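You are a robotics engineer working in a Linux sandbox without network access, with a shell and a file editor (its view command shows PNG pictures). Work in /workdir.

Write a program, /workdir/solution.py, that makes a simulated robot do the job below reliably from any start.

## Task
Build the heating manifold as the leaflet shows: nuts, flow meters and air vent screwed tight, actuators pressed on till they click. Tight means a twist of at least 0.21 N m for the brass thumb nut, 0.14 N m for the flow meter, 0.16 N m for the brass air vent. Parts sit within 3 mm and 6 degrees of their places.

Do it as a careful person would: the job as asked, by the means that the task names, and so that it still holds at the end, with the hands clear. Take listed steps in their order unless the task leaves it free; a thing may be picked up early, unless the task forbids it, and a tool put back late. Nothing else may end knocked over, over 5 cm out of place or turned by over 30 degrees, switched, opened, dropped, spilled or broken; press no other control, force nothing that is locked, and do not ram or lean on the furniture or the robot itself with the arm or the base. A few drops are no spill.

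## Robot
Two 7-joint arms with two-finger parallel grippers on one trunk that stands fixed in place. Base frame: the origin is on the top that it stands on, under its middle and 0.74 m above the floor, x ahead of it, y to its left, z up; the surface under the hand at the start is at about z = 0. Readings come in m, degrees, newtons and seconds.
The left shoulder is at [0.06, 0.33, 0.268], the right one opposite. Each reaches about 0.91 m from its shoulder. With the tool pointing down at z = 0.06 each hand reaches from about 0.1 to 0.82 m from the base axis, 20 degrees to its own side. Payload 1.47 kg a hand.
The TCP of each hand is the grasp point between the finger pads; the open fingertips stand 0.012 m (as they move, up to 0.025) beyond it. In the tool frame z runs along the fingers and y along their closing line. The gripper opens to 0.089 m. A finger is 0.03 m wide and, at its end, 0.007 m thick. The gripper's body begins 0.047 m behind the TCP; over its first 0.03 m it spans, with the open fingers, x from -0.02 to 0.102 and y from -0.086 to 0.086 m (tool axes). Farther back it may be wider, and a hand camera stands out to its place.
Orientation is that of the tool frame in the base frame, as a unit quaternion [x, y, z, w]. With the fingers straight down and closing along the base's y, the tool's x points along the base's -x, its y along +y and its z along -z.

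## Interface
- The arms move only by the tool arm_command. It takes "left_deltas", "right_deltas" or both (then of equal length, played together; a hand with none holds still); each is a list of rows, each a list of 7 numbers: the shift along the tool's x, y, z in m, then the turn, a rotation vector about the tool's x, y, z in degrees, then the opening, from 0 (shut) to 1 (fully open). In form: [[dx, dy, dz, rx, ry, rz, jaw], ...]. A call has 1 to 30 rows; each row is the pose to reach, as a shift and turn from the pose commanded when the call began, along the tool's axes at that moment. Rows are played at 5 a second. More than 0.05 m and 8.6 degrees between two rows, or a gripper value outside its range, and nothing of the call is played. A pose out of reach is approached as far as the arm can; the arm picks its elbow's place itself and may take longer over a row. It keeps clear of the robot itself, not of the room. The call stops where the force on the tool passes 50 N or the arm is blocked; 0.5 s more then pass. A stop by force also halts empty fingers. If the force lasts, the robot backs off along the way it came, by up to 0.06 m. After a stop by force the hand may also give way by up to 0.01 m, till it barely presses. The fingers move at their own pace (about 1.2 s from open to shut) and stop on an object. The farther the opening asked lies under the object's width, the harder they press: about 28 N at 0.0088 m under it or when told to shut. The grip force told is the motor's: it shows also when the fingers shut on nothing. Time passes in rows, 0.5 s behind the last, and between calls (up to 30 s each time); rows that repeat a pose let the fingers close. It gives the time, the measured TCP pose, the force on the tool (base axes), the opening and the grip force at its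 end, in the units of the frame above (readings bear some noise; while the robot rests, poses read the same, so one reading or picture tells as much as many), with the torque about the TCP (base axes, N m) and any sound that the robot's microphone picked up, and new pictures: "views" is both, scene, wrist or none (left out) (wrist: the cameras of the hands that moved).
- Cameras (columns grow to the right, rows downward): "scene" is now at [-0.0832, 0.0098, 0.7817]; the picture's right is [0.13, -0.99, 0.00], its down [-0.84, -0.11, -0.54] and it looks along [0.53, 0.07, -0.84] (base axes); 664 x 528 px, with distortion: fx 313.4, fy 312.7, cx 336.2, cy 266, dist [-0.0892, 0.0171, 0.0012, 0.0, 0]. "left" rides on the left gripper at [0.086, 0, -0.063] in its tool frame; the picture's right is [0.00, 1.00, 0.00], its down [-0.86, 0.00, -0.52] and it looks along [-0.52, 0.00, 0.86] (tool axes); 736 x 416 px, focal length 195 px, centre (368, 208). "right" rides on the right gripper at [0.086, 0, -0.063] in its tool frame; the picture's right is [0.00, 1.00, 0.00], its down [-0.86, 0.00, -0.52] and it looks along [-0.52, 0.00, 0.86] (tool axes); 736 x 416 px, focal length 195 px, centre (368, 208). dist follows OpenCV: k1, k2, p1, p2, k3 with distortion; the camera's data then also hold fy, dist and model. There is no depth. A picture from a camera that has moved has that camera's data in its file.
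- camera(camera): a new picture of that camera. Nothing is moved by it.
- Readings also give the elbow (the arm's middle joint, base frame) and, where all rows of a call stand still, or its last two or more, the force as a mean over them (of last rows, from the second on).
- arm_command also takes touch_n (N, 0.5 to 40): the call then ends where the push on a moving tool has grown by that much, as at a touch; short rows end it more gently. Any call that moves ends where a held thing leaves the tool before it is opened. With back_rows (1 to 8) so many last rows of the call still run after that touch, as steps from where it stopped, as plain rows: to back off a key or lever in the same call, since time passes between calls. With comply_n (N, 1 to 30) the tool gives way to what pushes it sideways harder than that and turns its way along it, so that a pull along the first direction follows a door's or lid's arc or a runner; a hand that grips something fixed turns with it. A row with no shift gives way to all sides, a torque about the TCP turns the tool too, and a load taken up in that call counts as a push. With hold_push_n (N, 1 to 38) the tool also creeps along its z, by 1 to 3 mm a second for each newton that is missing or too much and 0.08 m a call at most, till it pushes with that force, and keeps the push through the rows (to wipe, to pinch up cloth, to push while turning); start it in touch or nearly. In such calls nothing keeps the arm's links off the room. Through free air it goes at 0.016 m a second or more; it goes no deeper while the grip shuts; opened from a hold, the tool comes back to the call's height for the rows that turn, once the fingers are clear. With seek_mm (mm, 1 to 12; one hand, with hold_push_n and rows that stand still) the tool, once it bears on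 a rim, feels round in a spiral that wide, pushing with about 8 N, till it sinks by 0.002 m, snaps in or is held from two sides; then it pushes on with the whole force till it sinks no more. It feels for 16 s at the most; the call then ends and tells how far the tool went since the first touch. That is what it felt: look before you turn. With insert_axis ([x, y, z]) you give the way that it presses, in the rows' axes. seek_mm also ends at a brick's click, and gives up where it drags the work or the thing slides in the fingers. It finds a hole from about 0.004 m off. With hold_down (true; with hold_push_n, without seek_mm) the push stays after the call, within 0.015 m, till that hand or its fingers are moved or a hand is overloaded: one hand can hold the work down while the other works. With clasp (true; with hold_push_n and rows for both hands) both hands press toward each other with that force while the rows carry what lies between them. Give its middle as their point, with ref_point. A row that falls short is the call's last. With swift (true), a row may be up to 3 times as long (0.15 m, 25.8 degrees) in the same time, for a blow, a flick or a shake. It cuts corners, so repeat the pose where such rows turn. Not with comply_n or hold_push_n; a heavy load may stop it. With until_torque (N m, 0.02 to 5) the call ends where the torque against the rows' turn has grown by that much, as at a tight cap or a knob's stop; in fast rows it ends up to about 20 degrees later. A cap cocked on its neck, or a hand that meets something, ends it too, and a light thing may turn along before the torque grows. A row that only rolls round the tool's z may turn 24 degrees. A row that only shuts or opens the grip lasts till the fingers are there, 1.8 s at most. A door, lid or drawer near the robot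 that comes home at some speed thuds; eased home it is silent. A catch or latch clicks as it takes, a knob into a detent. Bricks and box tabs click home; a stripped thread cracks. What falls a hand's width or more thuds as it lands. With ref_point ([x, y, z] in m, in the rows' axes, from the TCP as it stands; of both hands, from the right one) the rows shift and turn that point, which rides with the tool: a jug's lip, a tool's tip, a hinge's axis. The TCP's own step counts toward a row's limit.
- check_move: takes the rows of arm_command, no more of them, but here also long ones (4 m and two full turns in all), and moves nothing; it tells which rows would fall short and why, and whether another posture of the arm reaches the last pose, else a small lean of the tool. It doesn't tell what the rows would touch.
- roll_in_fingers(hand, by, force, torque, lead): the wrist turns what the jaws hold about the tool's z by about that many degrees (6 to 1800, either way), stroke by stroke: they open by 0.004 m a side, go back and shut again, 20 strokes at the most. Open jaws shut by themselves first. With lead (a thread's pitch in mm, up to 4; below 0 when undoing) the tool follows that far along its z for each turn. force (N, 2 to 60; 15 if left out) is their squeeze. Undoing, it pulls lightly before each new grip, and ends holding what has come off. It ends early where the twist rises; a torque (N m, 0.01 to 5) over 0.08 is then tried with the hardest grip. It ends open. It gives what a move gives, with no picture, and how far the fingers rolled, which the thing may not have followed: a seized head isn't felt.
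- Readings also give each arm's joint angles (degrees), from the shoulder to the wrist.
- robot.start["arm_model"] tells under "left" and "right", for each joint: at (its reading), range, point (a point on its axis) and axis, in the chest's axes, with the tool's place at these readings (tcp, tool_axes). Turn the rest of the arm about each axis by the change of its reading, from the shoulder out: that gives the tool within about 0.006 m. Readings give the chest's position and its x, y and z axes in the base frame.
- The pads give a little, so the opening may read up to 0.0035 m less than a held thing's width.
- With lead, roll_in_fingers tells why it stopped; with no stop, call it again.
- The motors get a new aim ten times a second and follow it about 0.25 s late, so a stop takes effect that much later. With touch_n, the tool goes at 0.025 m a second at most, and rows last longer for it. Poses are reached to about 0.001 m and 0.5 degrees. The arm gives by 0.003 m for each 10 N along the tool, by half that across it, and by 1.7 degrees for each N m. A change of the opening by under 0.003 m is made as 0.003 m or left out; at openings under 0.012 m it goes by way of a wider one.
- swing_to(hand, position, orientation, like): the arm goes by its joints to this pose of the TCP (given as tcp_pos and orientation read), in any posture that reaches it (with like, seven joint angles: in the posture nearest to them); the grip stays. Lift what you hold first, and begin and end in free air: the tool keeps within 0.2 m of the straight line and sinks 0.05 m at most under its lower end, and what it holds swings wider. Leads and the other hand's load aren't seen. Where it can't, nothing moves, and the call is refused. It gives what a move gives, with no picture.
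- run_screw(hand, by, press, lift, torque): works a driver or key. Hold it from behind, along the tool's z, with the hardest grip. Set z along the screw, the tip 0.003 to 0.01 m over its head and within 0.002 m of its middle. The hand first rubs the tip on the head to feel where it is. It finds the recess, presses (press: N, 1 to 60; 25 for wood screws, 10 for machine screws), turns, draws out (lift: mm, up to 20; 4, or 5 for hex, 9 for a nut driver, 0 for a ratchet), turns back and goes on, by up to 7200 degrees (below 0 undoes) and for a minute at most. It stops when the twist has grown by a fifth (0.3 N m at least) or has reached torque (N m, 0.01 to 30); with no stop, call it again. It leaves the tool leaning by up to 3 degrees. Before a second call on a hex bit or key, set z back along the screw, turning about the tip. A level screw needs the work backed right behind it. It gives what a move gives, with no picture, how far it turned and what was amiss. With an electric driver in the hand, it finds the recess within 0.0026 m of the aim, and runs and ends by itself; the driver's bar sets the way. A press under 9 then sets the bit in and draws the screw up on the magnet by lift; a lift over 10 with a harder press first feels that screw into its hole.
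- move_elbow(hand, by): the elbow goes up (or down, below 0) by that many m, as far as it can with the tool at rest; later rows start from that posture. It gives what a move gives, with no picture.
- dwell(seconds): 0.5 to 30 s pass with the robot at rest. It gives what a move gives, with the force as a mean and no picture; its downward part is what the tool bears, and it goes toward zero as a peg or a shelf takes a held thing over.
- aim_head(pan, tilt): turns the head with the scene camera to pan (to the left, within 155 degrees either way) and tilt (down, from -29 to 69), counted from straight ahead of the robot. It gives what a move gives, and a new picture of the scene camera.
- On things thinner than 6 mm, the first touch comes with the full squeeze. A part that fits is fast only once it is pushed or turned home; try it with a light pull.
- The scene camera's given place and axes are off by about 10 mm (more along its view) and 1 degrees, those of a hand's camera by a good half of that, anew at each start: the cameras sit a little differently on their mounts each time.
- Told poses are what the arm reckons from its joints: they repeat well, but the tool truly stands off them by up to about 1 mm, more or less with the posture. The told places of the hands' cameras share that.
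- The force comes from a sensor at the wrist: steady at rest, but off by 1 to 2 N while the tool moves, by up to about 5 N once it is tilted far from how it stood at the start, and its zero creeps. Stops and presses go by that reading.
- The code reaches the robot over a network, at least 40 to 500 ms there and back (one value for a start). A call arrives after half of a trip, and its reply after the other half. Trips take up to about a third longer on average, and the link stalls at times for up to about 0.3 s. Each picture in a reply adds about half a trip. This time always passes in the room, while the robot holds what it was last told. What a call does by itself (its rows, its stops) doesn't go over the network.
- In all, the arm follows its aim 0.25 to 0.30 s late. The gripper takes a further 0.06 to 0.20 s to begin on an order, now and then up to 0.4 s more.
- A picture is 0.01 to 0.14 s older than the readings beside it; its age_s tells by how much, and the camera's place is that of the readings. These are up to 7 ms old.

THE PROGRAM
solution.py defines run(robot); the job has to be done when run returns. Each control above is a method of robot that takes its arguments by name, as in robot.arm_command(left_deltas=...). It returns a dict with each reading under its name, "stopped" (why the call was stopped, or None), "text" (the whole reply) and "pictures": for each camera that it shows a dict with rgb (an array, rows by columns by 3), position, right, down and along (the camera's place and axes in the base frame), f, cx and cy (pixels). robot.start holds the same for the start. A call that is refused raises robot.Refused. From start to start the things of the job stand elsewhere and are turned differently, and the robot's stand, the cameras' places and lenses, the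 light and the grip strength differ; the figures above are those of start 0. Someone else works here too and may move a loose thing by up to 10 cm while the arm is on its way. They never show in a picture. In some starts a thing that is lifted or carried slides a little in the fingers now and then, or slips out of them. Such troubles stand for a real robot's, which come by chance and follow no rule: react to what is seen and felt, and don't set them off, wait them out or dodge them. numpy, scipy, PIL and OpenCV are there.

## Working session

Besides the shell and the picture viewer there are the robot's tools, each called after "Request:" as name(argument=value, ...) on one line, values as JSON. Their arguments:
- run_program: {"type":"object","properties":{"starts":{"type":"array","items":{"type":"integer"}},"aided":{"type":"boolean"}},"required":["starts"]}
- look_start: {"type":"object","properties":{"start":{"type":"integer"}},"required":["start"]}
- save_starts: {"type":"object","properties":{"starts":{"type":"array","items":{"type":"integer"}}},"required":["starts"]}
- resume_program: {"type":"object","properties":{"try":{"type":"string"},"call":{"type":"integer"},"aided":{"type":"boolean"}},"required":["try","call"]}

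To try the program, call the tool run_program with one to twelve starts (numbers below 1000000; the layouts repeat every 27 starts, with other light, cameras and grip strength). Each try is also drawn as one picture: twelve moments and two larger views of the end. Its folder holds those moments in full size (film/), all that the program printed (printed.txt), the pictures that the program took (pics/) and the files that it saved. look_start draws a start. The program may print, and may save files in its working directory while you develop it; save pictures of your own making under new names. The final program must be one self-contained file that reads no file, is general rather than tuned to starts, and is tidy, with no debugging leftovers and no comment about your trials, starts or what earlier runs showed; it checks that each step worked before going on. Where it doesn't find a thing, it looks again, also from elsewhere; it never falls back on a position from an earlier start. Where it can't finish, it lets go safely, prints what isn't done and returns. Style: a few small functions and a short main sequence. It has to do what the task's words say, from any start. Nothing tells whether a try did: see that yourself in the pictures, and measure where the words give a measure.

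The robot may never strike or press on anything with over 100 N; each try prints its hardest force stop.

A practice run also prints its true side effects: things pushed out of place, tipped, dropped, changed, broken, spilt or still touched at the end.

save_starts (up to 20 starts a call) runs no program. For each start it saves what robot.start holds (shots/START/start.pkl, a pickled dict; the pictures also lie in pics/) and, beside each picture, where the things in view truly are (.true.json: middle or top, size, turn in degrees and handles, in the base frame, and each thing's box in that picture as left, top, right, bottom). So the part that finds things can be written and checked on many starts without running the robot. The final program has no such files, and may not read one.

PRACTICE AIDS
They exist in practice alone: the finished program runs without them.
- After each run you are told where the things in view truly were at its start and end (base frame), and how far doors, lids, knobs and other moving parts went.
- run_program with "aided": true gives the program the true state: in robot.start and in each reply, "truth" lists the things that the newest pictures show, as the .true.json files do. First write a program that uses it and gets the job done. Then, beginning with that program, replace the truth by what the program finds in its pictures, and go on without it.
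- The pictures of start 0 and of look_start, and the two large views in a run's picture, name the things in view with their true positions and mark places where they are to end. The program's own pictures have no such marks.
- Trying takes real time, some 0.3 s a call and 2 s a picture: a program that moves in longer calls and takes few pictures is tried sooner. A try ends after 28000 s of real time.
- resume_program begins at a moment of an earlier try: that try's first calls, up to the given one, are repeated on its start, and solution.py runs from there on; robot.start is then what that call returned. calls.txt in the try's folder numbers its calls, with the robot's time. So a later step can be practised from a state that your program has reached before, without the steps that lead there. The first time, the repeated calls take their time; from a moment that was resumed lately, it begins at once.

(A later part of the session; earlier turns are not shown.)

```bash
cd /workdir; cat dev/p2_see.py
```

```text
# ---------------------------------------------------------------- pictures

CAMERA = Pose([0.086, 0, -0.063], np.array([[0, 1, 0], [-0.8557, 0, -0.5175], [-0.5175, 0, 0.8557]]).T)
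MAT_TINT = np.array([-0.3, 0.21, 0.0])

# Each look is a mixture over log(red / green), log(green / blue) and log(brightness / that of the mat):
# share, three means, three spreads.
LOOKS = {
    "mat": [(0.8, -0.3, 0.21, 0.0, 0.06, 0.05, 0.2), (0.2, -0.25, 0.2, -0.5, 0.1, 0.08, 0.4)],
    "wood": [(0.8, 0.28, 0.47, 0.55, 0.05, 0.08, 0.25), (0.2, 0.28, 0.45, 0.0, 0.08, 0.12, 0.4)],
    "red": [(1.0, 1.0, 0.1, -0.2, 0.35, 0.2, 0.5)],
    "blue": [(1.0, -0.5, -0.5, 0.1, 0.25, 0.2, 0.5)],
    "brass": [(0.85, 0.3, 0.9, 0.1, 0.15, 0.35, 0.7), (0.15, 0.05, 0.3, 1.1, 0.08, 0.2, 0.3)],
    "white": [(1.0, 0.07, 0.09, 0.9, 0.06, 0.07, 0.35)],
    "grey": [(1.0, 0.03, 0.03, 0.3, 0.07, 0.08, 0.6)],
    "steel": [(1.0, 0.03, 0.03, 0.4, 0.08, 0.1, 0.6)],
    "black": [(1.0, 0.05, 0.1, -0.7, 0.15, 0.15, 0.45)],
    "clear": [(1.0, 0.05, 0.1, -0.1, 0.2, 0.15, 0.45)],
    "plate": [(1.0, -0.04, -0.07, 0.1, 0.05, 0.05, 0.3)],
}
TINT_LOW, TINT_STEP, TINT_BINS = np.array([-1.2, -1.2, -2.0]), np.array([0.04, 0.04, 0.125]), (80, 80, 32)


def evidence_table():
    """For each tint and look: the log odds of that look against the bare bench. The last row says nothing."""
    tints = TINT_LOW + TINT_STEP * (np.indices(TINT_BINS).reshape(3, -1).T + 0.5)
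    odds = {}
    for look, blobs in LOOKS.items():
        odds[look] = 0.004 + sum(share * np.exp(-0.5 * (((tints - blob[:3]) / blob[3:]) ** 2).sum(1)) / np.prod(blob[3:]) / 15.75
                                 for share, *blob in blobs)
    bench = 0.45 * (odds["mat"] + odds["wood"]) + 0.1 * np.mean(list(odds.values()), 0)
    table = np.clip(np.log(np.array(list(odds.values())) / bench), -2.5, 2.0).T
    return np.vstack([table, np.zeros(len(LOOKS))]).astype(np.float32)


EVIDENCE = evidence_table()


def sample(image, uv):
    flat = np.ascontiguousarray(uv.reshape(-1, 2), np.float32)
    count = len(flat)
    flat = np.resize(flat, (count // 1024 + 1, 1024, 2))
    values = cv2.remap(image, flat, None, cv2.INTER_LINEAR, borderMode=cv2.BORDER_REPLICATE)
    return values.reshape(-1, *image.shape[2:])[:count].reshape(*uv.shape[:-1], *image.shape[2:])


def balanced_tints(rgb):
    """Each pixel's tint, with the colour cast and the exposure taken from the mat."""
    logs = np.log(cv2.GaussianBlur(rgb.astype(np.float32), (0, 0), 0.7) + 4)
    tints = logs @ np.array([[1, 0, 1 / 3], [-1, 1, 1 / 3], [0, -1, 1 / 3]], np.float32)
    mat = tints[(np.abs(tints[..., :2] - MAT_TINT[:2]) < 0.15).all(-1)]
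    return tints - (np.median(mat, axis=0) - MAT_TINT if len(mat) > 3000 else [0, 0, 4.25])


class Thing:
    def __init__(self, kind, pose, shape=None):
        self.kind, self.shape, self.pose = kind, shape or SHAPES[kind], pose
        self.mounted = False

    @property
    def middle(self):
        return self.pose(self.shape.middle)

    @property
    def corners(self):
        return self.pose(self.shape.corners)

    def distance(self, points):
        return self.shape.distance(self.pose.local(points))

    def at(self, pose):
        return Thing(self.kind, pose, self.shape)

    def moved(self, turn=np.eye(3), shift=0.0):
        """The thing turned about its middle and shifted."""
        return self.at(Pose(self.middle + shift + turn @ (self.pose.p - self.middle), turn @ self.pose.R))

    def hides(self, points, eye, slack=0.3 * MM):
        points, eye = self.pose.local(points), self.pose.local(eye)
        near = np.linalg.norm(np.cross(self.shape.middle - eye, unit(points - eye)), axis=1) < self.shape.reach + 3 * MM
        if near.any():
            near[near] = self.shape.hides(points[near], eye, slack)
        return near


def edge_field(tones):
    """For each pixel, how clearly an edge peaks there, as a vector at twice the angle of its normal (length to 127)."""
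    gx, gy = (cv2.Sobel(tones, -1, k, 1 - k, scale=0.25) for k in (1, 0))
    xx, yy, xy = (cv2.GaussianBlur(product.sum(-1), (0, 0), 0.6) for product in (gx * gx, gy * gy, gx * gy))
    peak = cv2.dilate(xx + yy, np.ones((3, 3))) + 0.06 ** 2
    return (127 * np.stack([xx - yy, 2 * xy], -1) / peak[..., None]).astype(np.int8)


class Picture:
    """A hand camera's picture; `mount` is how the camera truly sits, from where it is told to be."""

    def __init__(self, data, opening, mount):
        axes = np.array([data["right"], data["down"], data["along"]]).T
        self.told = Pose(data["position"], Rotation.from_matrix(axes).as_matrix())
        self.tool, self.camera = self.told @ CAMERA.inv(), self.told @ mount
        self.focal, self.centre = data["f"], np.array([data["cx"], data["cy"]]) - 0.5
        self.rgb, self.size = data["rgb"], np.array(data["rgb"].shape[1::-1])
        self.field = edge_field(self.tones(self.rgb))
        bins = ((balanced_tints(self.rgb) - TINT_LOW) / TINT_STEP).astype(int)
        self.tints = np.ravel_multi_index(np.moveaxis(bins, -1, 0), TINT_BINS, mode="clip").astype(np.int32)
        self.hand = Thing("hand", self.tool, hand_shape(round(opening, 3), round(opening, 3)))
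        self.background = np.zeros(self.tints.shape, np.float32)

    @staticmethod
    def tones(rgb):
        """Colours on a scale where a change of hue counts for more than one of brightness."""
        logs = np.log(rgb.astype(np.float32) + 25)
        return logs - 0.72 * logs.mean(-1, keepdims=True)

    def project(self, points, camera=None):
        q = (camera or self.camera).local(points)
        return self.centre + self.focal * q[..., :2] / np.maximum(q[..., 2:], 1e-3)

    def rays(self, uv):
        q = (np.asarray(uv) - self.centre) / self.focal
        return unit(np.concatenate([q, np.ones_like(q[..., :1])], -1) @ self.camera.R.T)

    def shows(self, points, others=()):
        """Which points are in the picture and behind neither the hand nor one of the other things."""
        uv = self.project(points)
        shown = ((uv > 3) & (uv < self.size - 4)).all(-1)
        low = shown & (uv[:, 1] > 215)
        if low.any():
            shown[low] = ~self.hand.hides(points[low], self.camera.p, -MM)
        for other in others:
            shown &= ~other.hides(points, self.camera.p)
        return shown

    def unexplained(self, known):
        """The tints, blanked where the hand or a known thing is seen."""
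        uv = np.stack(np.meshgrid(*(np.arange(1.5, side, 4) for side in self.size)), -1)
        shown = self.shows(self.camera.p + self.rays(uv.reshape(-1, 2)), known).reshape(uv.shape[:2])
        return np.where(shown.repeat(4, 0).repeat(4, 1)[:self.size[1], :self.size[0]], self.tints, -1)

    def explain(self, things):
        """Notes how well each pixel agrees with these things, as that much of its colour speaks for nothing that lies on them."""
        masks = {look: np.zeros(self.tints.shape, np.uint8) for look in LOOKS}
        for thing in things:
            points = thing.pose(thing.shape.points)
            shown = self.shows(points, things)
            radii = 1.2 * thing.shape.spacing * self.focal / self.camera.local(points[shown])[:, 2] + 1
            for uv, radius, look in zip(self.project(points[shown]), radii, thing.shape.looks[shown]):
                cv2.circle(masks[look], np.rint(uv).astype(int).tolist(), int(radius), 1, -1)
        self.background = np.maximum(0, (EVIDENCE[self.tints] * np.stack(list(masks.values()), -1)).max(-1))

    def lookup(self, image, points):
        u, v = np.moveaxis(np.clip(np.rint(self.project(points)), 0, self.size - 1).astype(int), -1, 0)
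        return image[v, u]

    def outline(self, thing, others=()):
        """The thing's edges that show: their points in its frame, and their places and normals in the picture."""
        points, tangents = thing.shape.outline(thing.pose.local(self.camera.p))
        uv = self.project(thing.pose(points))
        along = self.project(thing.pose(points + tangents * MM)) - uv
        length = np.linalg.norm(along, axis=1) * self.camera.local(thing.pose(points))[:, 2] / self.focal
        keep = self.shows(thing.pose(points), others) & (length > 0.3 * MM)
        return points[keep], uv[keep], unit(along[keep][:, ::-1] * [1, -1])

    def edges_near(self, uv, normals, span):
        """For each place, how far along its normal the best edge lies, and how clear that edge is (0 to 1)."""
        steps = np.arange(-span - 1, span + 1.01, 0.5)
        lines = uv[:, None] + steps[:, None] * normals[:, None]
        sideways = normals[:, None, ::-1] * [1, -1]
        profile = self.tones(np.mean([sample(self.rgb, lines + k * sideways) for k in (-1, 0, 1)], 0))
        slope = np.linalg.norm(profile[:, 2:] - profile[:, :-2], axis=-1)
        before, here, after = slope[:, :-2], slope[:, 1:-1], slope[:, 2:]
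        merit = (here >= before) * (here > after) * here / (here + 0.06) * np.exp(-(steps[2:-2] / span) ** 2)
        rows, best = np.arange(len(uv)), merit.argmax(1)
        a, b, c = before[rows, best], here[rows, best], after[rows, best]
        offset = steps[2:-2][best] + 0.25 * np.clip((a - c) / (a - 2 * b + c - 1e-9), -1, 1)
        return offset, (merit.max(1, initial=0) > 0) * b * b / (b * b + 0.04 ** 2)

    def edge_match(self, thing, others, span):
        """The thing's edge points, with the places, normals and clearness of the nearest edges in the picture."""
        points, uv, normals = self.outline(thing, others)
        offset, weight = self.edges_near(uv, normals, span)
        return points, uv + normals * offset[:, None], normals, weight

    def misses(self, match, pose, camera=None):
        points, uv, normals, _ = match
        return ((self.project(pose(points), camera) - uv) * normals).sum(1)

    def agreement(self, thing, others, turns, shifts):
        """For each turn about its middle and shift of the thing: colour evidence, pixels covered, edge evidence, edge length."""
        shape, eye, middle = thing.shape, thing.pose.local(self.camera.p), thing.middle
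        moved = lambda points: (points - middle) @ turns.transpose(0, 2, 1) + (middle + shifts)[:, None]
        way = eye - shape.points
        pixels = shape.areas * (unit(way) * shape.normals).sum(1) * self.focal ** 2 / (way * way).sum(1)
        shown = pixels > 0
        shown[shown] = ~shape.hides(shape.points[shown], eye)
        points = thing.pose(shape.points[shown])
        pixels = pixels[shown] * self.shows(points, others)
        own = self.shows(points + 0.1 * unit(points - self.camera.p), [other for other in others if other.kind in PARTS and not other.mounted])
        colours = EVIDENCE[self.lookup(self.tints, moved(points)), [list(LOOKS).index(look) for look in shape.looks[shown]]]
        colours = np.maximum(colours - self.lookup(self.background, moved(points)), -2.5)
        points, _, normals = self.outline(thing, others)
        nx, ny = normals.T
        edges = (self.lookup(self.field, moved(thing.pose(points))) * np.c_[nx * nx - ny * ny, 2 * nx * ny]).sum((1, 2)) / 127
        spacing = shape.spacing * self.focal / np.linalg.norm(eye - shape.middle)
        return np.array(np.broadcast_arrays(np.where(own, colours, np.minimum(colours, 0)) @ pixels, pixels.sum(), edges * spacing, len(points) * spacing))


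# ---------------------------------------------------------------- fitting shapes to pictures

def robust_step(misses, weights, x, leeway, span):
    """One Gauss-Newton step on the misses (pixels); `leeway` is how far each parameter may plausibly be from 0."""
    now = misses(x)
    J = np.stack([(misses(x + step) - now) / 1e-5 for step in np.eye(len(x)) * 1e-5], 1)
    stiffness, step = np.diag(2.0 / np.asarray(leeway, float) ** 2), 0 * x
    for scale in (0.6 * span, 0.3 * span, 0.3 * span, 0.25 * span):
        w = weights / (1 + ((now + J @ step) / scale) ** 2) ** 2
        step = np.linalg.solve(J.T @ (J * w[:, None]) + stiffness, -J.T @ (w * now) - stiffness @ x)
    return x + step


def align(things, pictures, others, pivot, leeway, spans, focus=np.inf):
    """The motion about the pivot that lays the things' edges on those of the pictures; edges within the focus count most."""
    x = np.zeros(6)
    motion = lambda y: pivot.nudged(y) @ pivot.inv()
    for span in spans:
        moved = [thing.at(motion(x) @ thing.pose) for thing in things]
        matches = [(picture, thing, picture.edge_match(now, [*others, *(other for other in moved if other is not now)], span))
                   for picture in pictures for thing, now in zip(things, moved)]
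        misses = lambda y: np.concatenate([picture.misses(match, motion(y) @ thing.pose) for picture, thing, match in matches])
        weights = [match[-1] / (1 + (np.linalg.norm(thing.pose(match[0]) - pivot.p, axis=1) / focus) ** 2) for _, thing, match in matches]
        x = robust_step(misses, np.concatenate(weights), x, leeway, span)
    return motion(x)


def fit(thing, pictures, others=(), leeway=(0.008, 0.008, 0.004, 0.3, 0.3, 0.3), spans=(4, 3, 3, 2, 2), axes=np.eye(3)):
    """The thing, shifted along and turned about the given axes till its edges lie on those of the pictures."""
    return thing.at(align([thing], pictures, others, Pose(thing.middle, axes), leeway, spans) @ thing.pose)


def likeness(thing, pictures, others=(), turns=np.eye(3)[None], shifts=np.zeros((1, 3))):
    """How well the colours (-2.5 to 2) and the edges (-1 to 1) of the pictures agree with the thing."""
    colours, pixels, edges, length = sum(picture.agreement(thing, others, turns, shifts) for picture in pictures)
    return colours / (pixels + 30), edges / (length + 15)


def settle(thing, pictures, others, spread, axes=np.eye(3), shares=(1.0, 0.8, 0.55, 0.35)):
    """The thing, moved to the best pose nearby by trying many at a time in a narrowing spread."""
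    dice = np.random.default_rng(0)
    for share in shares:
        steps = dice.normal(size=(150, 6)) * spread * share
        steps = np.c_[steps[:, :3] @ axes.T, steps[:, 3:] @ axes.T]
        colours, edges = likeness(thing, pictures, others, Rotation.from_rotvec(steps[:, 3:]).as_matrix(), steps[:, :3])
        step = steps[np.argsort(colours + 2 * edges)[-4:]].mean(0)
        thing = thing.moved(Rotation.from_rotvec(step[3:]).as_matrix(), step[:3])
    return thing


def joint_likeness(things, pictures, others, motions):
    """How well the pictures agree with several things that have made each of these motions together."""
    turns, total = np.array([motion.R for motion in motions]), 0
    for thing, picture in itertools.product(things, pictures):
        shifts = np.array([motion(thing.middle) for motion in motions]) - thing.middle
        total = total + picture.agreement(thing, [*others, *(other for other in things if other is not thing)], turns, shifts)
    colours, pixels, edges, length = total
    return colours / (pixels + 30) + 2 * edges / (length + 15)


def displacement(things, pictures, others, pivot):
    """The level motion that the things have made together; a long one has to fit clearly better than a short one."""
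    ticks, leeway = np.arange(-9, 10, 1.5) * MM, (0.004, 0.004, 1e-5, 1e-5, 1e-5, 0.015)
    motions = [Pose(pivot.p + (x, y, 0), spin(Z, turn)) @ pivot.inv() for x in ticks for y in ticks for turn in range(-2, 3)]
    short, long = (align([thing.at(start @ thing.pose) for thing in things], pictures, others, pivot, leeway, (6, 4, 3, 2, 2), 0.07) @ start
                   for start in (Pose(), motions[joint_likeness(things, pictures, others, motions).argmax()]))
    return long if np.diff(joint_likeness(things, pictures, others, [short, long])) > 0.08 else short


def best_views(thing, pictures, others=(), count=3):
    points = thing.pose(thing.shape.points[::len(thing.shape.points) // 20])
    worth = [picture.shows(points, others).mean() / max(np.linalg.norm(picture.camera.p - thing.middle), 1.3 * thing.shape.reach) ** 3
             for picture in pictures]
    return [pictures[k] for k in np.argsort(worth)[::-1][:count] if worth[k] > 0.15 * max(worth) or worth[k] == max(worth)]


def rough_base(picture):
    """Where the base seems to stand in one picture, whose camera may sit well off its told place."""
    guesses = Survey([picture], [], (0.15, -0.35), (0.68, 0.35), lambda grid: [(MAT_TOP, True)]).candidates("base", RESTS["base"], 1)
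    if not guesses:
        raise Trouble("the base is not in view")
    shifts = np.stack(np.meshgrid(*[np.arange(-30, 31, 5) * MM] * 3), -1).reshape(-1, 3)
    stripes = Thing("stripes", guesses[0].pose)
    best = np.argsort(likeness(stripes, [picture], [], np.eye(3)[None], shifts)[0])[-3:]
    fits = [fit(settle(guesses[0].moved(shift=shift), [picture], [], [0.003] * 3 + [0.008] * 3), [picture],
                leeway=[0.02] * 3 + [0.03] * 3, spans=(4, 3, 2, 2)) for shift in shifts[best]]
    return max(fits, key=lambda base: likeness(base, [picture])[1][0])


def calibrate(pictures):
    """The camera's mount and the base's pose, from pictures of the base taken from several sides."""
    alone = [rough_base(picture) for picture in pictures]
    matches = [(picture, picture.edge_match(base, [], 2)) for picture, base in zip(pictures, alone)]
    base = Pose([*np.mean([thing.pose.p for thing in alone], 0)[:2], PLATE_TOP])
    misses = lambda y: np.concatenate([picture.misses(match, base.nudged(y[6:]), picture.told.nudged(y[:6])) for picture, match in matches])
    weights, x = np.concatenate([match[-1] for _, match in matches]), np.zeros(12)
    for span in (40, 10, 3, 2, 2):
        x = robust_step(misses, weights, x, [0.006] * 3 + [0.01] * 3 + [0.03, 0.03, 1e-4, 1e-4, 1e-4, 0.02], span)
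    return Pose().nudged(x[:6]), base.nudged(x[6:]), np.median(np.abs(misses(x)))


# ---------------------------------------------------------------- finding things

class Survey:
    """The colour evidence of several pictures, gathered on level grids over a patch of the bench.

    `floors` gives, for the grid, the heights on which things may rest, each with the cells where that is so.
    """
    LEVEL = 6 * MM

    def __init__(self, pictures, known, low, high, floors, cell=3 * MM):
        self.cell = cell
        self.views = [(picture, picture.unexplained(known)) for picture in pictures]
        self.grid = np.stack(np.meshgrid(*(np.arange(a, b, self.cell) for a, b in zip(low, high)), 0.0, indexing="ij"), -1)[:, :, 0]
        self.floors, self.levels = floors(self.grid), {}

    def level(self, k):
        if k not in self.levels:
            points = self.grid + Z * k * self.LEVEL
            total, weights = np.zeros((*points.shape[:2], len(LOOKS)), np.float32), 1.0
            for picture, tints in self.views:
                seen, way = picture.lookup(tints, points), picture.camera.p - points
                weight = ((seen >= 0) * way[..., 2] ** 2 / (way * way).sum(-1) ** 2.5).astype(np.float32)[..., None]
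                evidence = np.maximum(EVIDENCE[seen] - picture.lookup(picture.background, points)[..., None], -2.5)
                total, weights = total + weight * evidence, weights + weight
            self.levels[k] = np.ascontiguousarray(np.moveaxis(total / weights, -1, 0))
        return self.levels[k]

    def scores(self, shape, pose):
        """For each cell, the evidence for the shape's upper side, less that for more of the same around it."""
        points, shares, looks = shape.upper_side(pose)
        around = np.vstack([points[::3] + (5 * MM + 1.4 * shape.spacing) * way for way in (X, Y, -X, -Y)])
        bare = shape.distance(pose.local(around)) > 5.5 * MM
        looks = np.array([list(LOOKS).index(look) for look in looks])
        points, looks = np.vstack([points, around[bare]]), np.r_[looks, np.tile(looks[::3], 4)[bare]]
        shares = np.r_[shares, np.full(bare.sum(), -0.6 / max(bare.sum(), 1))]
        cells, which = np.unique(np.c_[np.rint(points / [self.cell, self.cell, self.LEVEL]).astype(int), looks], axis=0, return_inverse=True)
        rows, columns = self.grid.shape[:2]
        total = np.zeros((rows, columns), np.float32)
        for (i, j, k, look), share in zip(cells, np.bincount(which.ravel(), shares).astype(np.float32)):
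            if abs(i) < rows and abs(j) < columns:
                total[max(-i, 0):rows - max(i, 0), max(-j, 0):columns - max(j, 0)] += \
                    share * self.level(k)[look, max(i, 0):rows + min(i, 0), max(j, 0):columns + min(j, 0)]
        return total

    def candidates(self, kind, rests, count):
        """The likeliest places of a thing of this kind, in each of the given ways to rest."""
        shape, found = SHAPES[kind], []
        for rest, headings in rests:
            best, choice, poses = np.full(self.grid.shape[:2], -9.0), np.zeros(self.grid.shape[:2], int), {}
            for n, (heading, (z, cells)) in enumerate(itertools.product(headings, self.floors)):
                R = spin(Z, heading) @ rest
                poses[n] = Pose(Z * (z - (shape.corners @ R[2]).min()) - R @ shape.middle * [1, 1, 0], R)
                scores = np.where(cells, self.scores(shape, poses[n]), -9.0)
                choice[scores > best], best = n, np.maximum(best, scores)
            peaks = np.argwhere((best == cv2.dilate(best, np.ones((5, 5)))) & (best > 0.5))
            for i, j in sorted(peaks, key=lambda cell: -best[tuple(cell)])[:count]:
                found.append((best[i, j], Thing(kind, poses[choice[i, j]].shifted(self.grid[i, j]))))
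        return [thing for _, thing in sorted(found, key=lambda item: -item[0])]


def merit(thing, pictures, others):
    colour, edges = likeness(thing, pictures, others)
    limits = [] if thing.kind in BARS else [11 * edges[0] - 2.2, 6 * colour[0] - 1.5]
    return min([colour[0] + 3 * edges[0] - 1.2 - 0.5 * (thing.kind in BARS)] + limits) * thing.shape.areas.sum() ** 0.5


def lowered(thing, ground):
    corners = thing.corners
    return thing.moved(shift=Z * (ground(corners) - corners[:, 2]).max())


def at_rest(thing, ground):
    """The thing laid down in the nearest of the ways it can rest on level ground."""
    up = thing.pose.R[2]
    facing = spin(Z, np.degrees(np.arctan2(up[1], -up[0])) * -(thing.kind in ROUND))
    rests = [facing @ rest[2] for rest, _ in RESTS[thing.kind] + TUMBLED.get(thing.kind, []) if abs(angle(rest[2], Z) - LEANING) > 1]
    return lowered(thing.moved(turn_onto(thing.pose.R @ max(rests, key=up.dot), Z)), ground)


def polished(guess, views, known, ground):
    """The guess fitted to the views. A thing that lies may be turned another way; one that has nothing to lean on rests level."""
    judge = lambda thing: merit(thing, views, known)
    spread, axes, starts = np.r_[0.003, 0.003, 0.002, np.array([0.005, 0.005, 0.007]) / guess.shape.reach], np.eye(3), [guess]
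    if guess.kind not in ROUND:
        spread, axes = np.array([0.003, 0.003, 0.002, 0.03, 0.025, 0.035]), guess.pose.R
        starts += [guess.moved(spin(axes[:, 0], roll)) for roll in (-22, -11, 11, 22) if guess.kind in BARS]
    elif abs(guess.pose.axis[2]) < 0.5:
        turns = range(0, 360, 45) if guess.kind in ("actuator", "vent") else (0, 180)
        starts = [settle(guess.moved(spin(Z, turn)), views[:2], known, spread * [1, 1, 0.5, 0.3, 0.3, 1], shares=(1.0, 0.7)) for turn in turns]
        starts = sorted(starts, key=judge)[-2:]
    elif guess.kind == "actuator":
        starts.append(guess.moved(spin(X, 180)))
    free = max((fit(settle(start, views, known, spread, axes), views, known, spans=(3, 2, 2)) for start in starts), key=judge)
    level, propped = at_rest(free, ground), any(other.distance(free.corners).min() < 3 * MM for other in known)
    level = level.moved(shift=Z * propped * max(0.0, free.middle[2] - level.middle[2]))
    level = fit(level, views, known, (0.008, 0.008, 0.003 if propped else 0.0005, 0.003, 0.003, 0.3), (3, 2, 2))
    doubt = 0.08 if propped or np.ptp(ground(free.corners)) else 0.3
    return level if judge(level) > judge(free) - doubt * abs(judge(free)) else free


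def identified(bar, pictures, known):
    """The bar with the colour and the direction that the pictures bear out best."""
    options = [Thing(kind, bar.pose @ Pose(R=spin(Z, turn))) for kind in BARS for turn in (0, 180)]
    return max(options, key=lambda option: np.ravel(likeness(option, pictures, known)) @ [1, 2])


def find(wanted, survey, pictures, known, ground, astray):
    """The best explanation of the survey's pictures by at most so many things of each kind."""
    trials, found = [], []
    for kind, count in wanted.items():
        for guess in survey.candidates(kind, RESTS[kind] + TUMBLED.get(kind, []) * (kind in astray), count + 1):
            near = [other for other in known if other.distance(guess.middle) < guess.shape.reach + 0.12]
            views = best_views(guess, pictures, near)
            if likeness(guess, views, near)[0][0] > -0.2:
                thing = polished(guess, views, near, ground)
                thing = identified(thing, pictures, known) if kind in BARS else thing
                trials.append((merit(thing, views, known), thing, views))
    while trials:
        trials.sort(key=lambda trial: trial[0])
        before, thing, views = trials.pop()
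        if before < 0:
            break
        if np.mean(np.min([other.distance(thing.corners) for other in known + found], 0) < -MM) > 0.15:
            continue
        now = merit(thing, views, known + found)
        if now < before - 1e-3:
            trials.append((now, thing, views))
        elif sum(other.kind == thing.kind for other in found) < wanted.get(thing.kind, 0):
            found.append(thing)
    return found
```

```bash
cd /workdir; cat dev/p3_arm.py
```

```text
# ---------------------------------------------------------------- arms

MARGINS = np.array([8, 8, 8, 5.5, 8, 8, 8])

# Points of the hand and wrist, each with the distance that the robot keeps it from its post, its columns and its shoulders.
KEEP_OFF = np.array([[0, 27, 15, 73, 99, 0], [0, -27, 15, 73, 99, 0], [0, 45, -23, 80, 109, 0], [0, -45, -23, 80, 109, 0],
                     [89, 0, -70, 56, 85, 0], [0, 0, -130, 94, 121, 190], [0, 0, -180, 94, 121, 196], [0, 0, -250, 75, 100, 175]]) * MM


def clear_of_robot(tool):
    x, y, z = tool(KEEP_OFF[:, :3]).T
    aside = np.hypot(x - 0.06, np.abs(y) - 0.33)
    return (np.c_[np.hypot(x, y), aside, np.hypot(aside, np.maximum(0.268 - z, 0))] > KEEP_OFF[:, 3:]).all()


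class Kinematics:
    def __init__(self, start, side):
        model, chest = start["arm_model"][side], np.array(start["chest position"])
        self.zero, self.limits = np.array(model["at"]), np.array(model["range"])
        self.points, self.axes = np.array(model["point"]) + chest, unit(np.array(model["axis"]))
        self.tool = Pose(model["tcp"] + chest, Rotation.from_matrix(np.array(model["tool_axes"]).T).as_matrix())

    def forward(self, joints):
        """The tool's pose, and a point and the axis of each joint."""
        R, t, points, axes = np.eye(3), np.zeros(3), [], []
        for point, axis, by in zip(self.points, self.axes, np.radians(joints - self.zero)):
            points.append(R @ point + t)
            axes.append(R @ axis)
            M = cv2.Rodrigues(axis * by)[0]
            t, R = t + R @ (point - M @ point), R @ M
        return Pose(t, R) @ self.tool, np.array(points), np.array(axes)

    def solve(self, pose, joints):
        """Joint angles near the given ones, elbow up, that reach the pose; None if there are none."""
        for k in range(40):
            tool, points, axes = self.forward(joints)
            error = np.r_[pose.p - tool.p, 0.2 * rotvec(pose.R @ tool.R.T)]
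            if k > 8 and np.linalg.norm(error) < 2e-4:
                return joints
            J = np.vstack([np.cross(axes, tool.p - points).T, 0.2 * axes.T])
            inverse = J.T @ np.linalg.inv(J @ J.T + 1e-4 * np.eye(6))
            upright = -0.5 * np.radians(joints[2]) * np.eye(7)[2] * (k < 8)
            step = inverse @ (error - J @ upright) + upright
            step *= min(1.0, 0.5 / (np.abs(step).max() + 1e-9))
            joints = np.clip(joints + np.degrees(step), self.limits[:, 0] + MARGINS, self.limits[:, 1] - MARGINS)
        return None

    def wrist(self, pose):
        """About where the wrist's middle stands from the shoulder: behind the tool and a little to the robot's side."""
        behind = pose.p - 0.246 * pose.axis - self.points[0]
        across = np.array([-behind[1], behind[0], 0])
        return behind - 0.076 * unit(np.cross(pose.axis, across))

    def within_reach(self, pose):
        wrist = self.wrist(pose)
        return 0.145 < np.linalg.norm(wrist) < 0.63 and wrist[:2] @ (pose.p - self.points[0])[:2] > 0

    def eased(self, pose):
        """The pose, shifted level till the arm is neither cramped nor stretched."""
        x, y, z = self.wrist(pose)
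        level = np.clip(np.hypot(x, y), *np.sqrt(np.maximum(np.array([0.19, 0.6]) ** 2 - z * z, 0)))
        return pose.shifted(unit(np.array([x, y, 0])) * (level - np.hypot(x, y)))

    def postures(self, pose):
        """The postures, with the elbow up if may be, that reach the pose."""
        wrist = pose.p - 0.25 * pose.axis - self.points[0]
        swivel = np.degrees(np.arctan2(wrist[1], wrist[0])) * np.sign(self.axes[0, 2])
        found = []
        for roll in (-110.0, 0.0, 110.0):
            joints = self.solve(pose, np.array([swivel, 0, 0, 110, 0, 75, roll]))
            if joints is not None and all(np.abs(joints - other).max() > 20 for other in found):
                found.append(joints)
        return found

    @staticmethod
    def unmirrored(joints):
        """The shoulder has two sets of angles for each posture; this is the one with the upper arm twisted less."""
        swivel, lift, twist = joints[:3]
        return np.r_[swivel % 360 - 180, -lift, twist % 360 - 180, joints[3:]] if abs(twist) > 90 else joints

    @staticmethod
    def plain(joints):
        return abs(joints[2]) < 45 and abs(joints[4]) < 125 and joints[5] > 5


class Arm:
    def __init__(self, robot, side):
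        self.robot, self.side, self.sign = robot, side, 1 if side == "left" else -1
        self.kinematics = Kinematics(robot.start, side)
        self.mount, self.opening = Pose(), FULL_OPEN
        self.held, self.grasp, self.held_width, self.hanging = None, None, 0.0, Z
        self.snaps, self.failed = 0, []
        self.home = Pose([0.16, 0.55 * self.sign, 0.3], pointing_down(180))
        self.take_stock()

    def ask(self, control, **arguments):
        try:
            return getattr(self.robot, control)(**arguments)
        except self.robot.Refused as refusal:
            raise Trouble(f"{control} was refused: {refusal}")

    def call(self, control, **arguments):
        """Uses a control and takes in its readings; returns why it stopped, or None."""
        self.reply = self.ask(control, **arguments)
        value = lambda name: np.array(self.reply[f"{self.side}_{name}"], float)
        self.pose = Pose(value("tcp_pos"), Rotation.from_quat(value("orientation")).as_matrix())
        self.joints, self.force, self.width = Kinematics.unmirrored(value("joint angles")), value("ft_force"), float(value("grip_width"))
        self.snaps += any(sound in self.reply.get("heard", "") for sound in ("snap", "click"))
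        if self.held and self.width < self.held_width - 4 * MM:
            kind, self.aim, self.held_width = self.held.kind, self.pose, self.width
            self.held = self.held if self.width > self.opening + 2.5 * MM else None
            raise Trouble(f"the {kind} slipped")
        return self.reply["stopped"]

    def look(self):
        return Picture(self.ask("camera", camera=self.side)["pictures"][self.side], self.width, self.mount)

    def downward(self):
        """The way in which a part would slide between the pads, in the tool's axes."""
        return unit(-self.pose.R[2] * [1, 0, 1])

    def play(self, poses, **options):
        """Plays the poses as rows; returns why it stopped early, or None."""
        while poses:
            batch, poses = poses[:30], poses[30:]
            steps = [self.aim.step_to(pose) for pose in batch]
            rows = [[*s[:3].tolist(), *np.degrees(s[3:]).tolist(), self.opening / FULL_OPEN] for s in steps]
            stopped = self.call("arm_command", **{f"{self.side}_deltas": rows}, **options)
            off = batch[-1].step_to(self.pose)
            if stopped or "hold_push_n" in options or np.linalg.norm(off[:3]) > 5 * MM or np.linalg.norm(off[3:]) > 0.06:
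                self.aim = self.pose
                return stopped or (None if "hold_push_n" in options else "it fell short")
            self.aim = batch[-1].nudged(0.3 * off)
        return None

    def line(self, goal, step=0.04, start=None):
        start = start or self.aim
        turn = rotvec(start.R.T @ goal.R)
        count = int(max(np.linalg.norm(goal.p - start.p) / step, np.degrees(np.linalg.norm(turn)) / 8)) + 1
        return [Pose(start.p + (goal.p - start.p) * k / count, start.R @ cv2.Rodrigues(turn * k / count)[0])
                for k in range(1, count + 1)]

    def follow(self, path):
        if why := self.play(path + path[-1:]):
            self.failed.append(path[-1])
            raise Trouble(f"the {self.side} arm was held up: {why}")

    def move(self, goal, step=0.03):
        self.follow(self.line(goal, step))

    def rise(self, by):
        """Goes straight up by so much, or as far as it can."""
        self.play(self.line(self.aim.shifted(Z * by), 0.01))

    def feel(self, goal, force, step=0.004):
        """Goes slowly towards the goal till something pushes back; returns how far short of it that was."""
        self.play(self.line(goal, step) + [goal], touch_n=force)
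        return np.linalg.norm(goal.p - self.pose.p)

    def grip(self, opening):
        self.opening = float(np.clip(opening, 0, FULL_OPEN))
        self.play([self.aim])

    def let_go(self, spare=0.012, rise=0.06):
        """Opens the fingers by so much and draws back along them."""
        self.held = None
        self.grip(self.width + spare)
        self.play(self.line(self.aim.back(rise), 0.02))

    def parked(self):
        return np.linalg.norm(self.aim.p - self.home.p) < 0.02

    def take_stock(self):
        """Finds out where the hand stands, and whether it still holds its part."""
        self.call("dwell", seconds=0.5)
        self.aim = self.pose

    def effort(self, pose):
        """A rough cost of working at this pose: far over on the other side, turned a long way, or where it failed before."""
        failures = sum(np.linalg.norm(pose.p - old.p) < 0.03 and (pose.R * old.R).sum() > 2.85 for old in self.failed)
        return 100 * max(0.0, 0.05 - self.sign * pose.p[1]) + 4 * np.linalg.norm(rotvec(self.aim.R.T @ pose.R)) + 60 * failures

    def strain(self, pose, back=0.0):
        """The cost of working near the end of the wrist's turn, at the pose and so far behind it; None if out of reach."""
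        if not (clear_of_robot(pose) and clear_of_robot(pose.back(back))):
            return None
        pairs = [(joints, self.kinematics.solve(pose.back(back), joints)) for joints in filter(Kinematics.plain, self.kinematics.postures(pose))]
        return min((1.5 * max(0, abs(near[6]) - 145, abs(far[6]) - 145) for near, far in pairs if far is not None), default=None)

    def followable(self, poses, joints):
        """How many of the poses the arm can follow from these joint angles on, and its angles then."""
        for count, pose in enumerate(poses):
            if (further := self.kinematics.solve(pose, joints)) is None or not clear_of_robot(pose):
                return count, joints
            joints = further
        return len(poses), joints

    def bulk(self):
        """Points of the hand and its load, in the tool's frame."""
        hand = hand_for(Pose(), min(self.width, self.opening), abs(self.width - self.opening))
        return np.vstack([body.corners for body in (hand, self.held) if body])

    def turning(self, poses, begin, end):
        """A path through the poses' places on which the tool turns as it would if the joints went evenly from begin to end."""
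        places, path, bulk = np.array([pose.p for pose in poses]), poses[:1], self.bulk()
        lowest = min((bulk @ pose.R[2]).min() for pose in (poses[0], poses[-1]))
        count = int(max(np.abs(end - begin).max() / 7, len(poses) - 1))
        for share in np.arange(1, count) / count:
            place = [np.interp(share, np.linspace(0, 1, len(places)), column) for column in places.T]
            R = self.kinematics.forward(begin + (end - begin) * share)[0].R
            pose = Pose(place, R).shifted(Z * max(0.0, lowest - (bulk @ R[2]).min()))
            path += self.line(self.kinematics.eased(pose), 0.045, path[-1])
        return path[1:] + self.line(poses[-1], 0.045, path[-1])

    def through(self, *stops):
        return [stops[0]] + [pose for a, b in zip(stops, stops[1:]) if np.linalg.norm(a.p - b.p) > MM for pose in self.line(b, start=a)]

    def route(self, goal):
        """The corners of the way to the goal; a long way or a wide turn is made where the arm is neither cramped nor stretched."""
        if np.linalg.norm(self.aim.p - goal.p) < 0.15 and np.linalg.norm(rotvec(self.aim.R.T @ goal.R)) < 0.6:
            return [self.aim, self.aim, goal, goal]
        roomy = lambda pose: Pose([max(pose.p[0], 0.3), self.sign * max(self.sign * pose.p[1], -0.15), pose.p[2]], pose.R)
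        return [self.aim, roomy(self.aim), roomy(goal), goal]

    def legs(self, goal, height):
        """The way to the goal in three legs (up and out, across, down), and the joint angles at the end of the second."""
        postures = self.kinematics.postures(goal)
        if not postures:
            self.failed.append(goal)
            raise Trouble(f"out of the {self.side} arm's reach")
        joints = min(postures, key=lambda other: (not Kinematics.plain(other), np.abs(other - self.joints).max()))
        up, first, last, over = (pose.shifted(Z * max(0, height - pose.p[2])) for pose in self.route(goal))
        leaving, arriving = self.through(self.aim, up, first), self.through(goal, over, last)
        (out, begin), (back, end) = self.followable(leaving[1:], self.joints), self.followable(arriving[1:], joints)
        crossing = leaving[out:] + self.through(first, last)[1:-1] + arriving[back:][::-1]
        return leaving[1:out + 1], self.turning(crossing, begin, end), arriving[:back][::-1], end

    def swing(self, goal, height):
        """Works the hand loose where it got stuck and swings it over by its joints; returns the rest of the way to the goal."""
        for way in (Z, self.sign * Y, X):
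            self.feel(self.aim.shifted(0.06 * way), 6, 0.01)
            _, across, down, end = self.legs(goal, max(height, 0.15) + 0.06)
            with contextlib.suppress(self.robot.Refused):
                self.robot.swing_to(hand=self.side, position=across[-1].p.tolist(), like=end.tolist(),
                                    orientation=Rotation.from_matrix(across[-1].R).as_quat().tolist())
                self.take_stock()
                return self.line(across[-1]) + down
        raise Trouble(f"the {self.side} arm is stuck")

    def travel(self, goal, height):
        """Rises to the height, crosses over, and comes down."""
        if abs(self.joints[2]) > 50 and abs(self.joints[1]) > 15:
            self.call("move_elbow", hand=self.side, by=0.2)
        out, across, down, _ = self.legs(goal, height)
        if len(across) < 8:
            return self.follow(out + across + down)
        if self.play(out + across + across[-1:]):
            note("STUCK", self.side, self.pose.p / MM, self.joints, "for", goal.p / MM)
            down = self.swing(goal, height)
        if down:
            self.follow(down)
```

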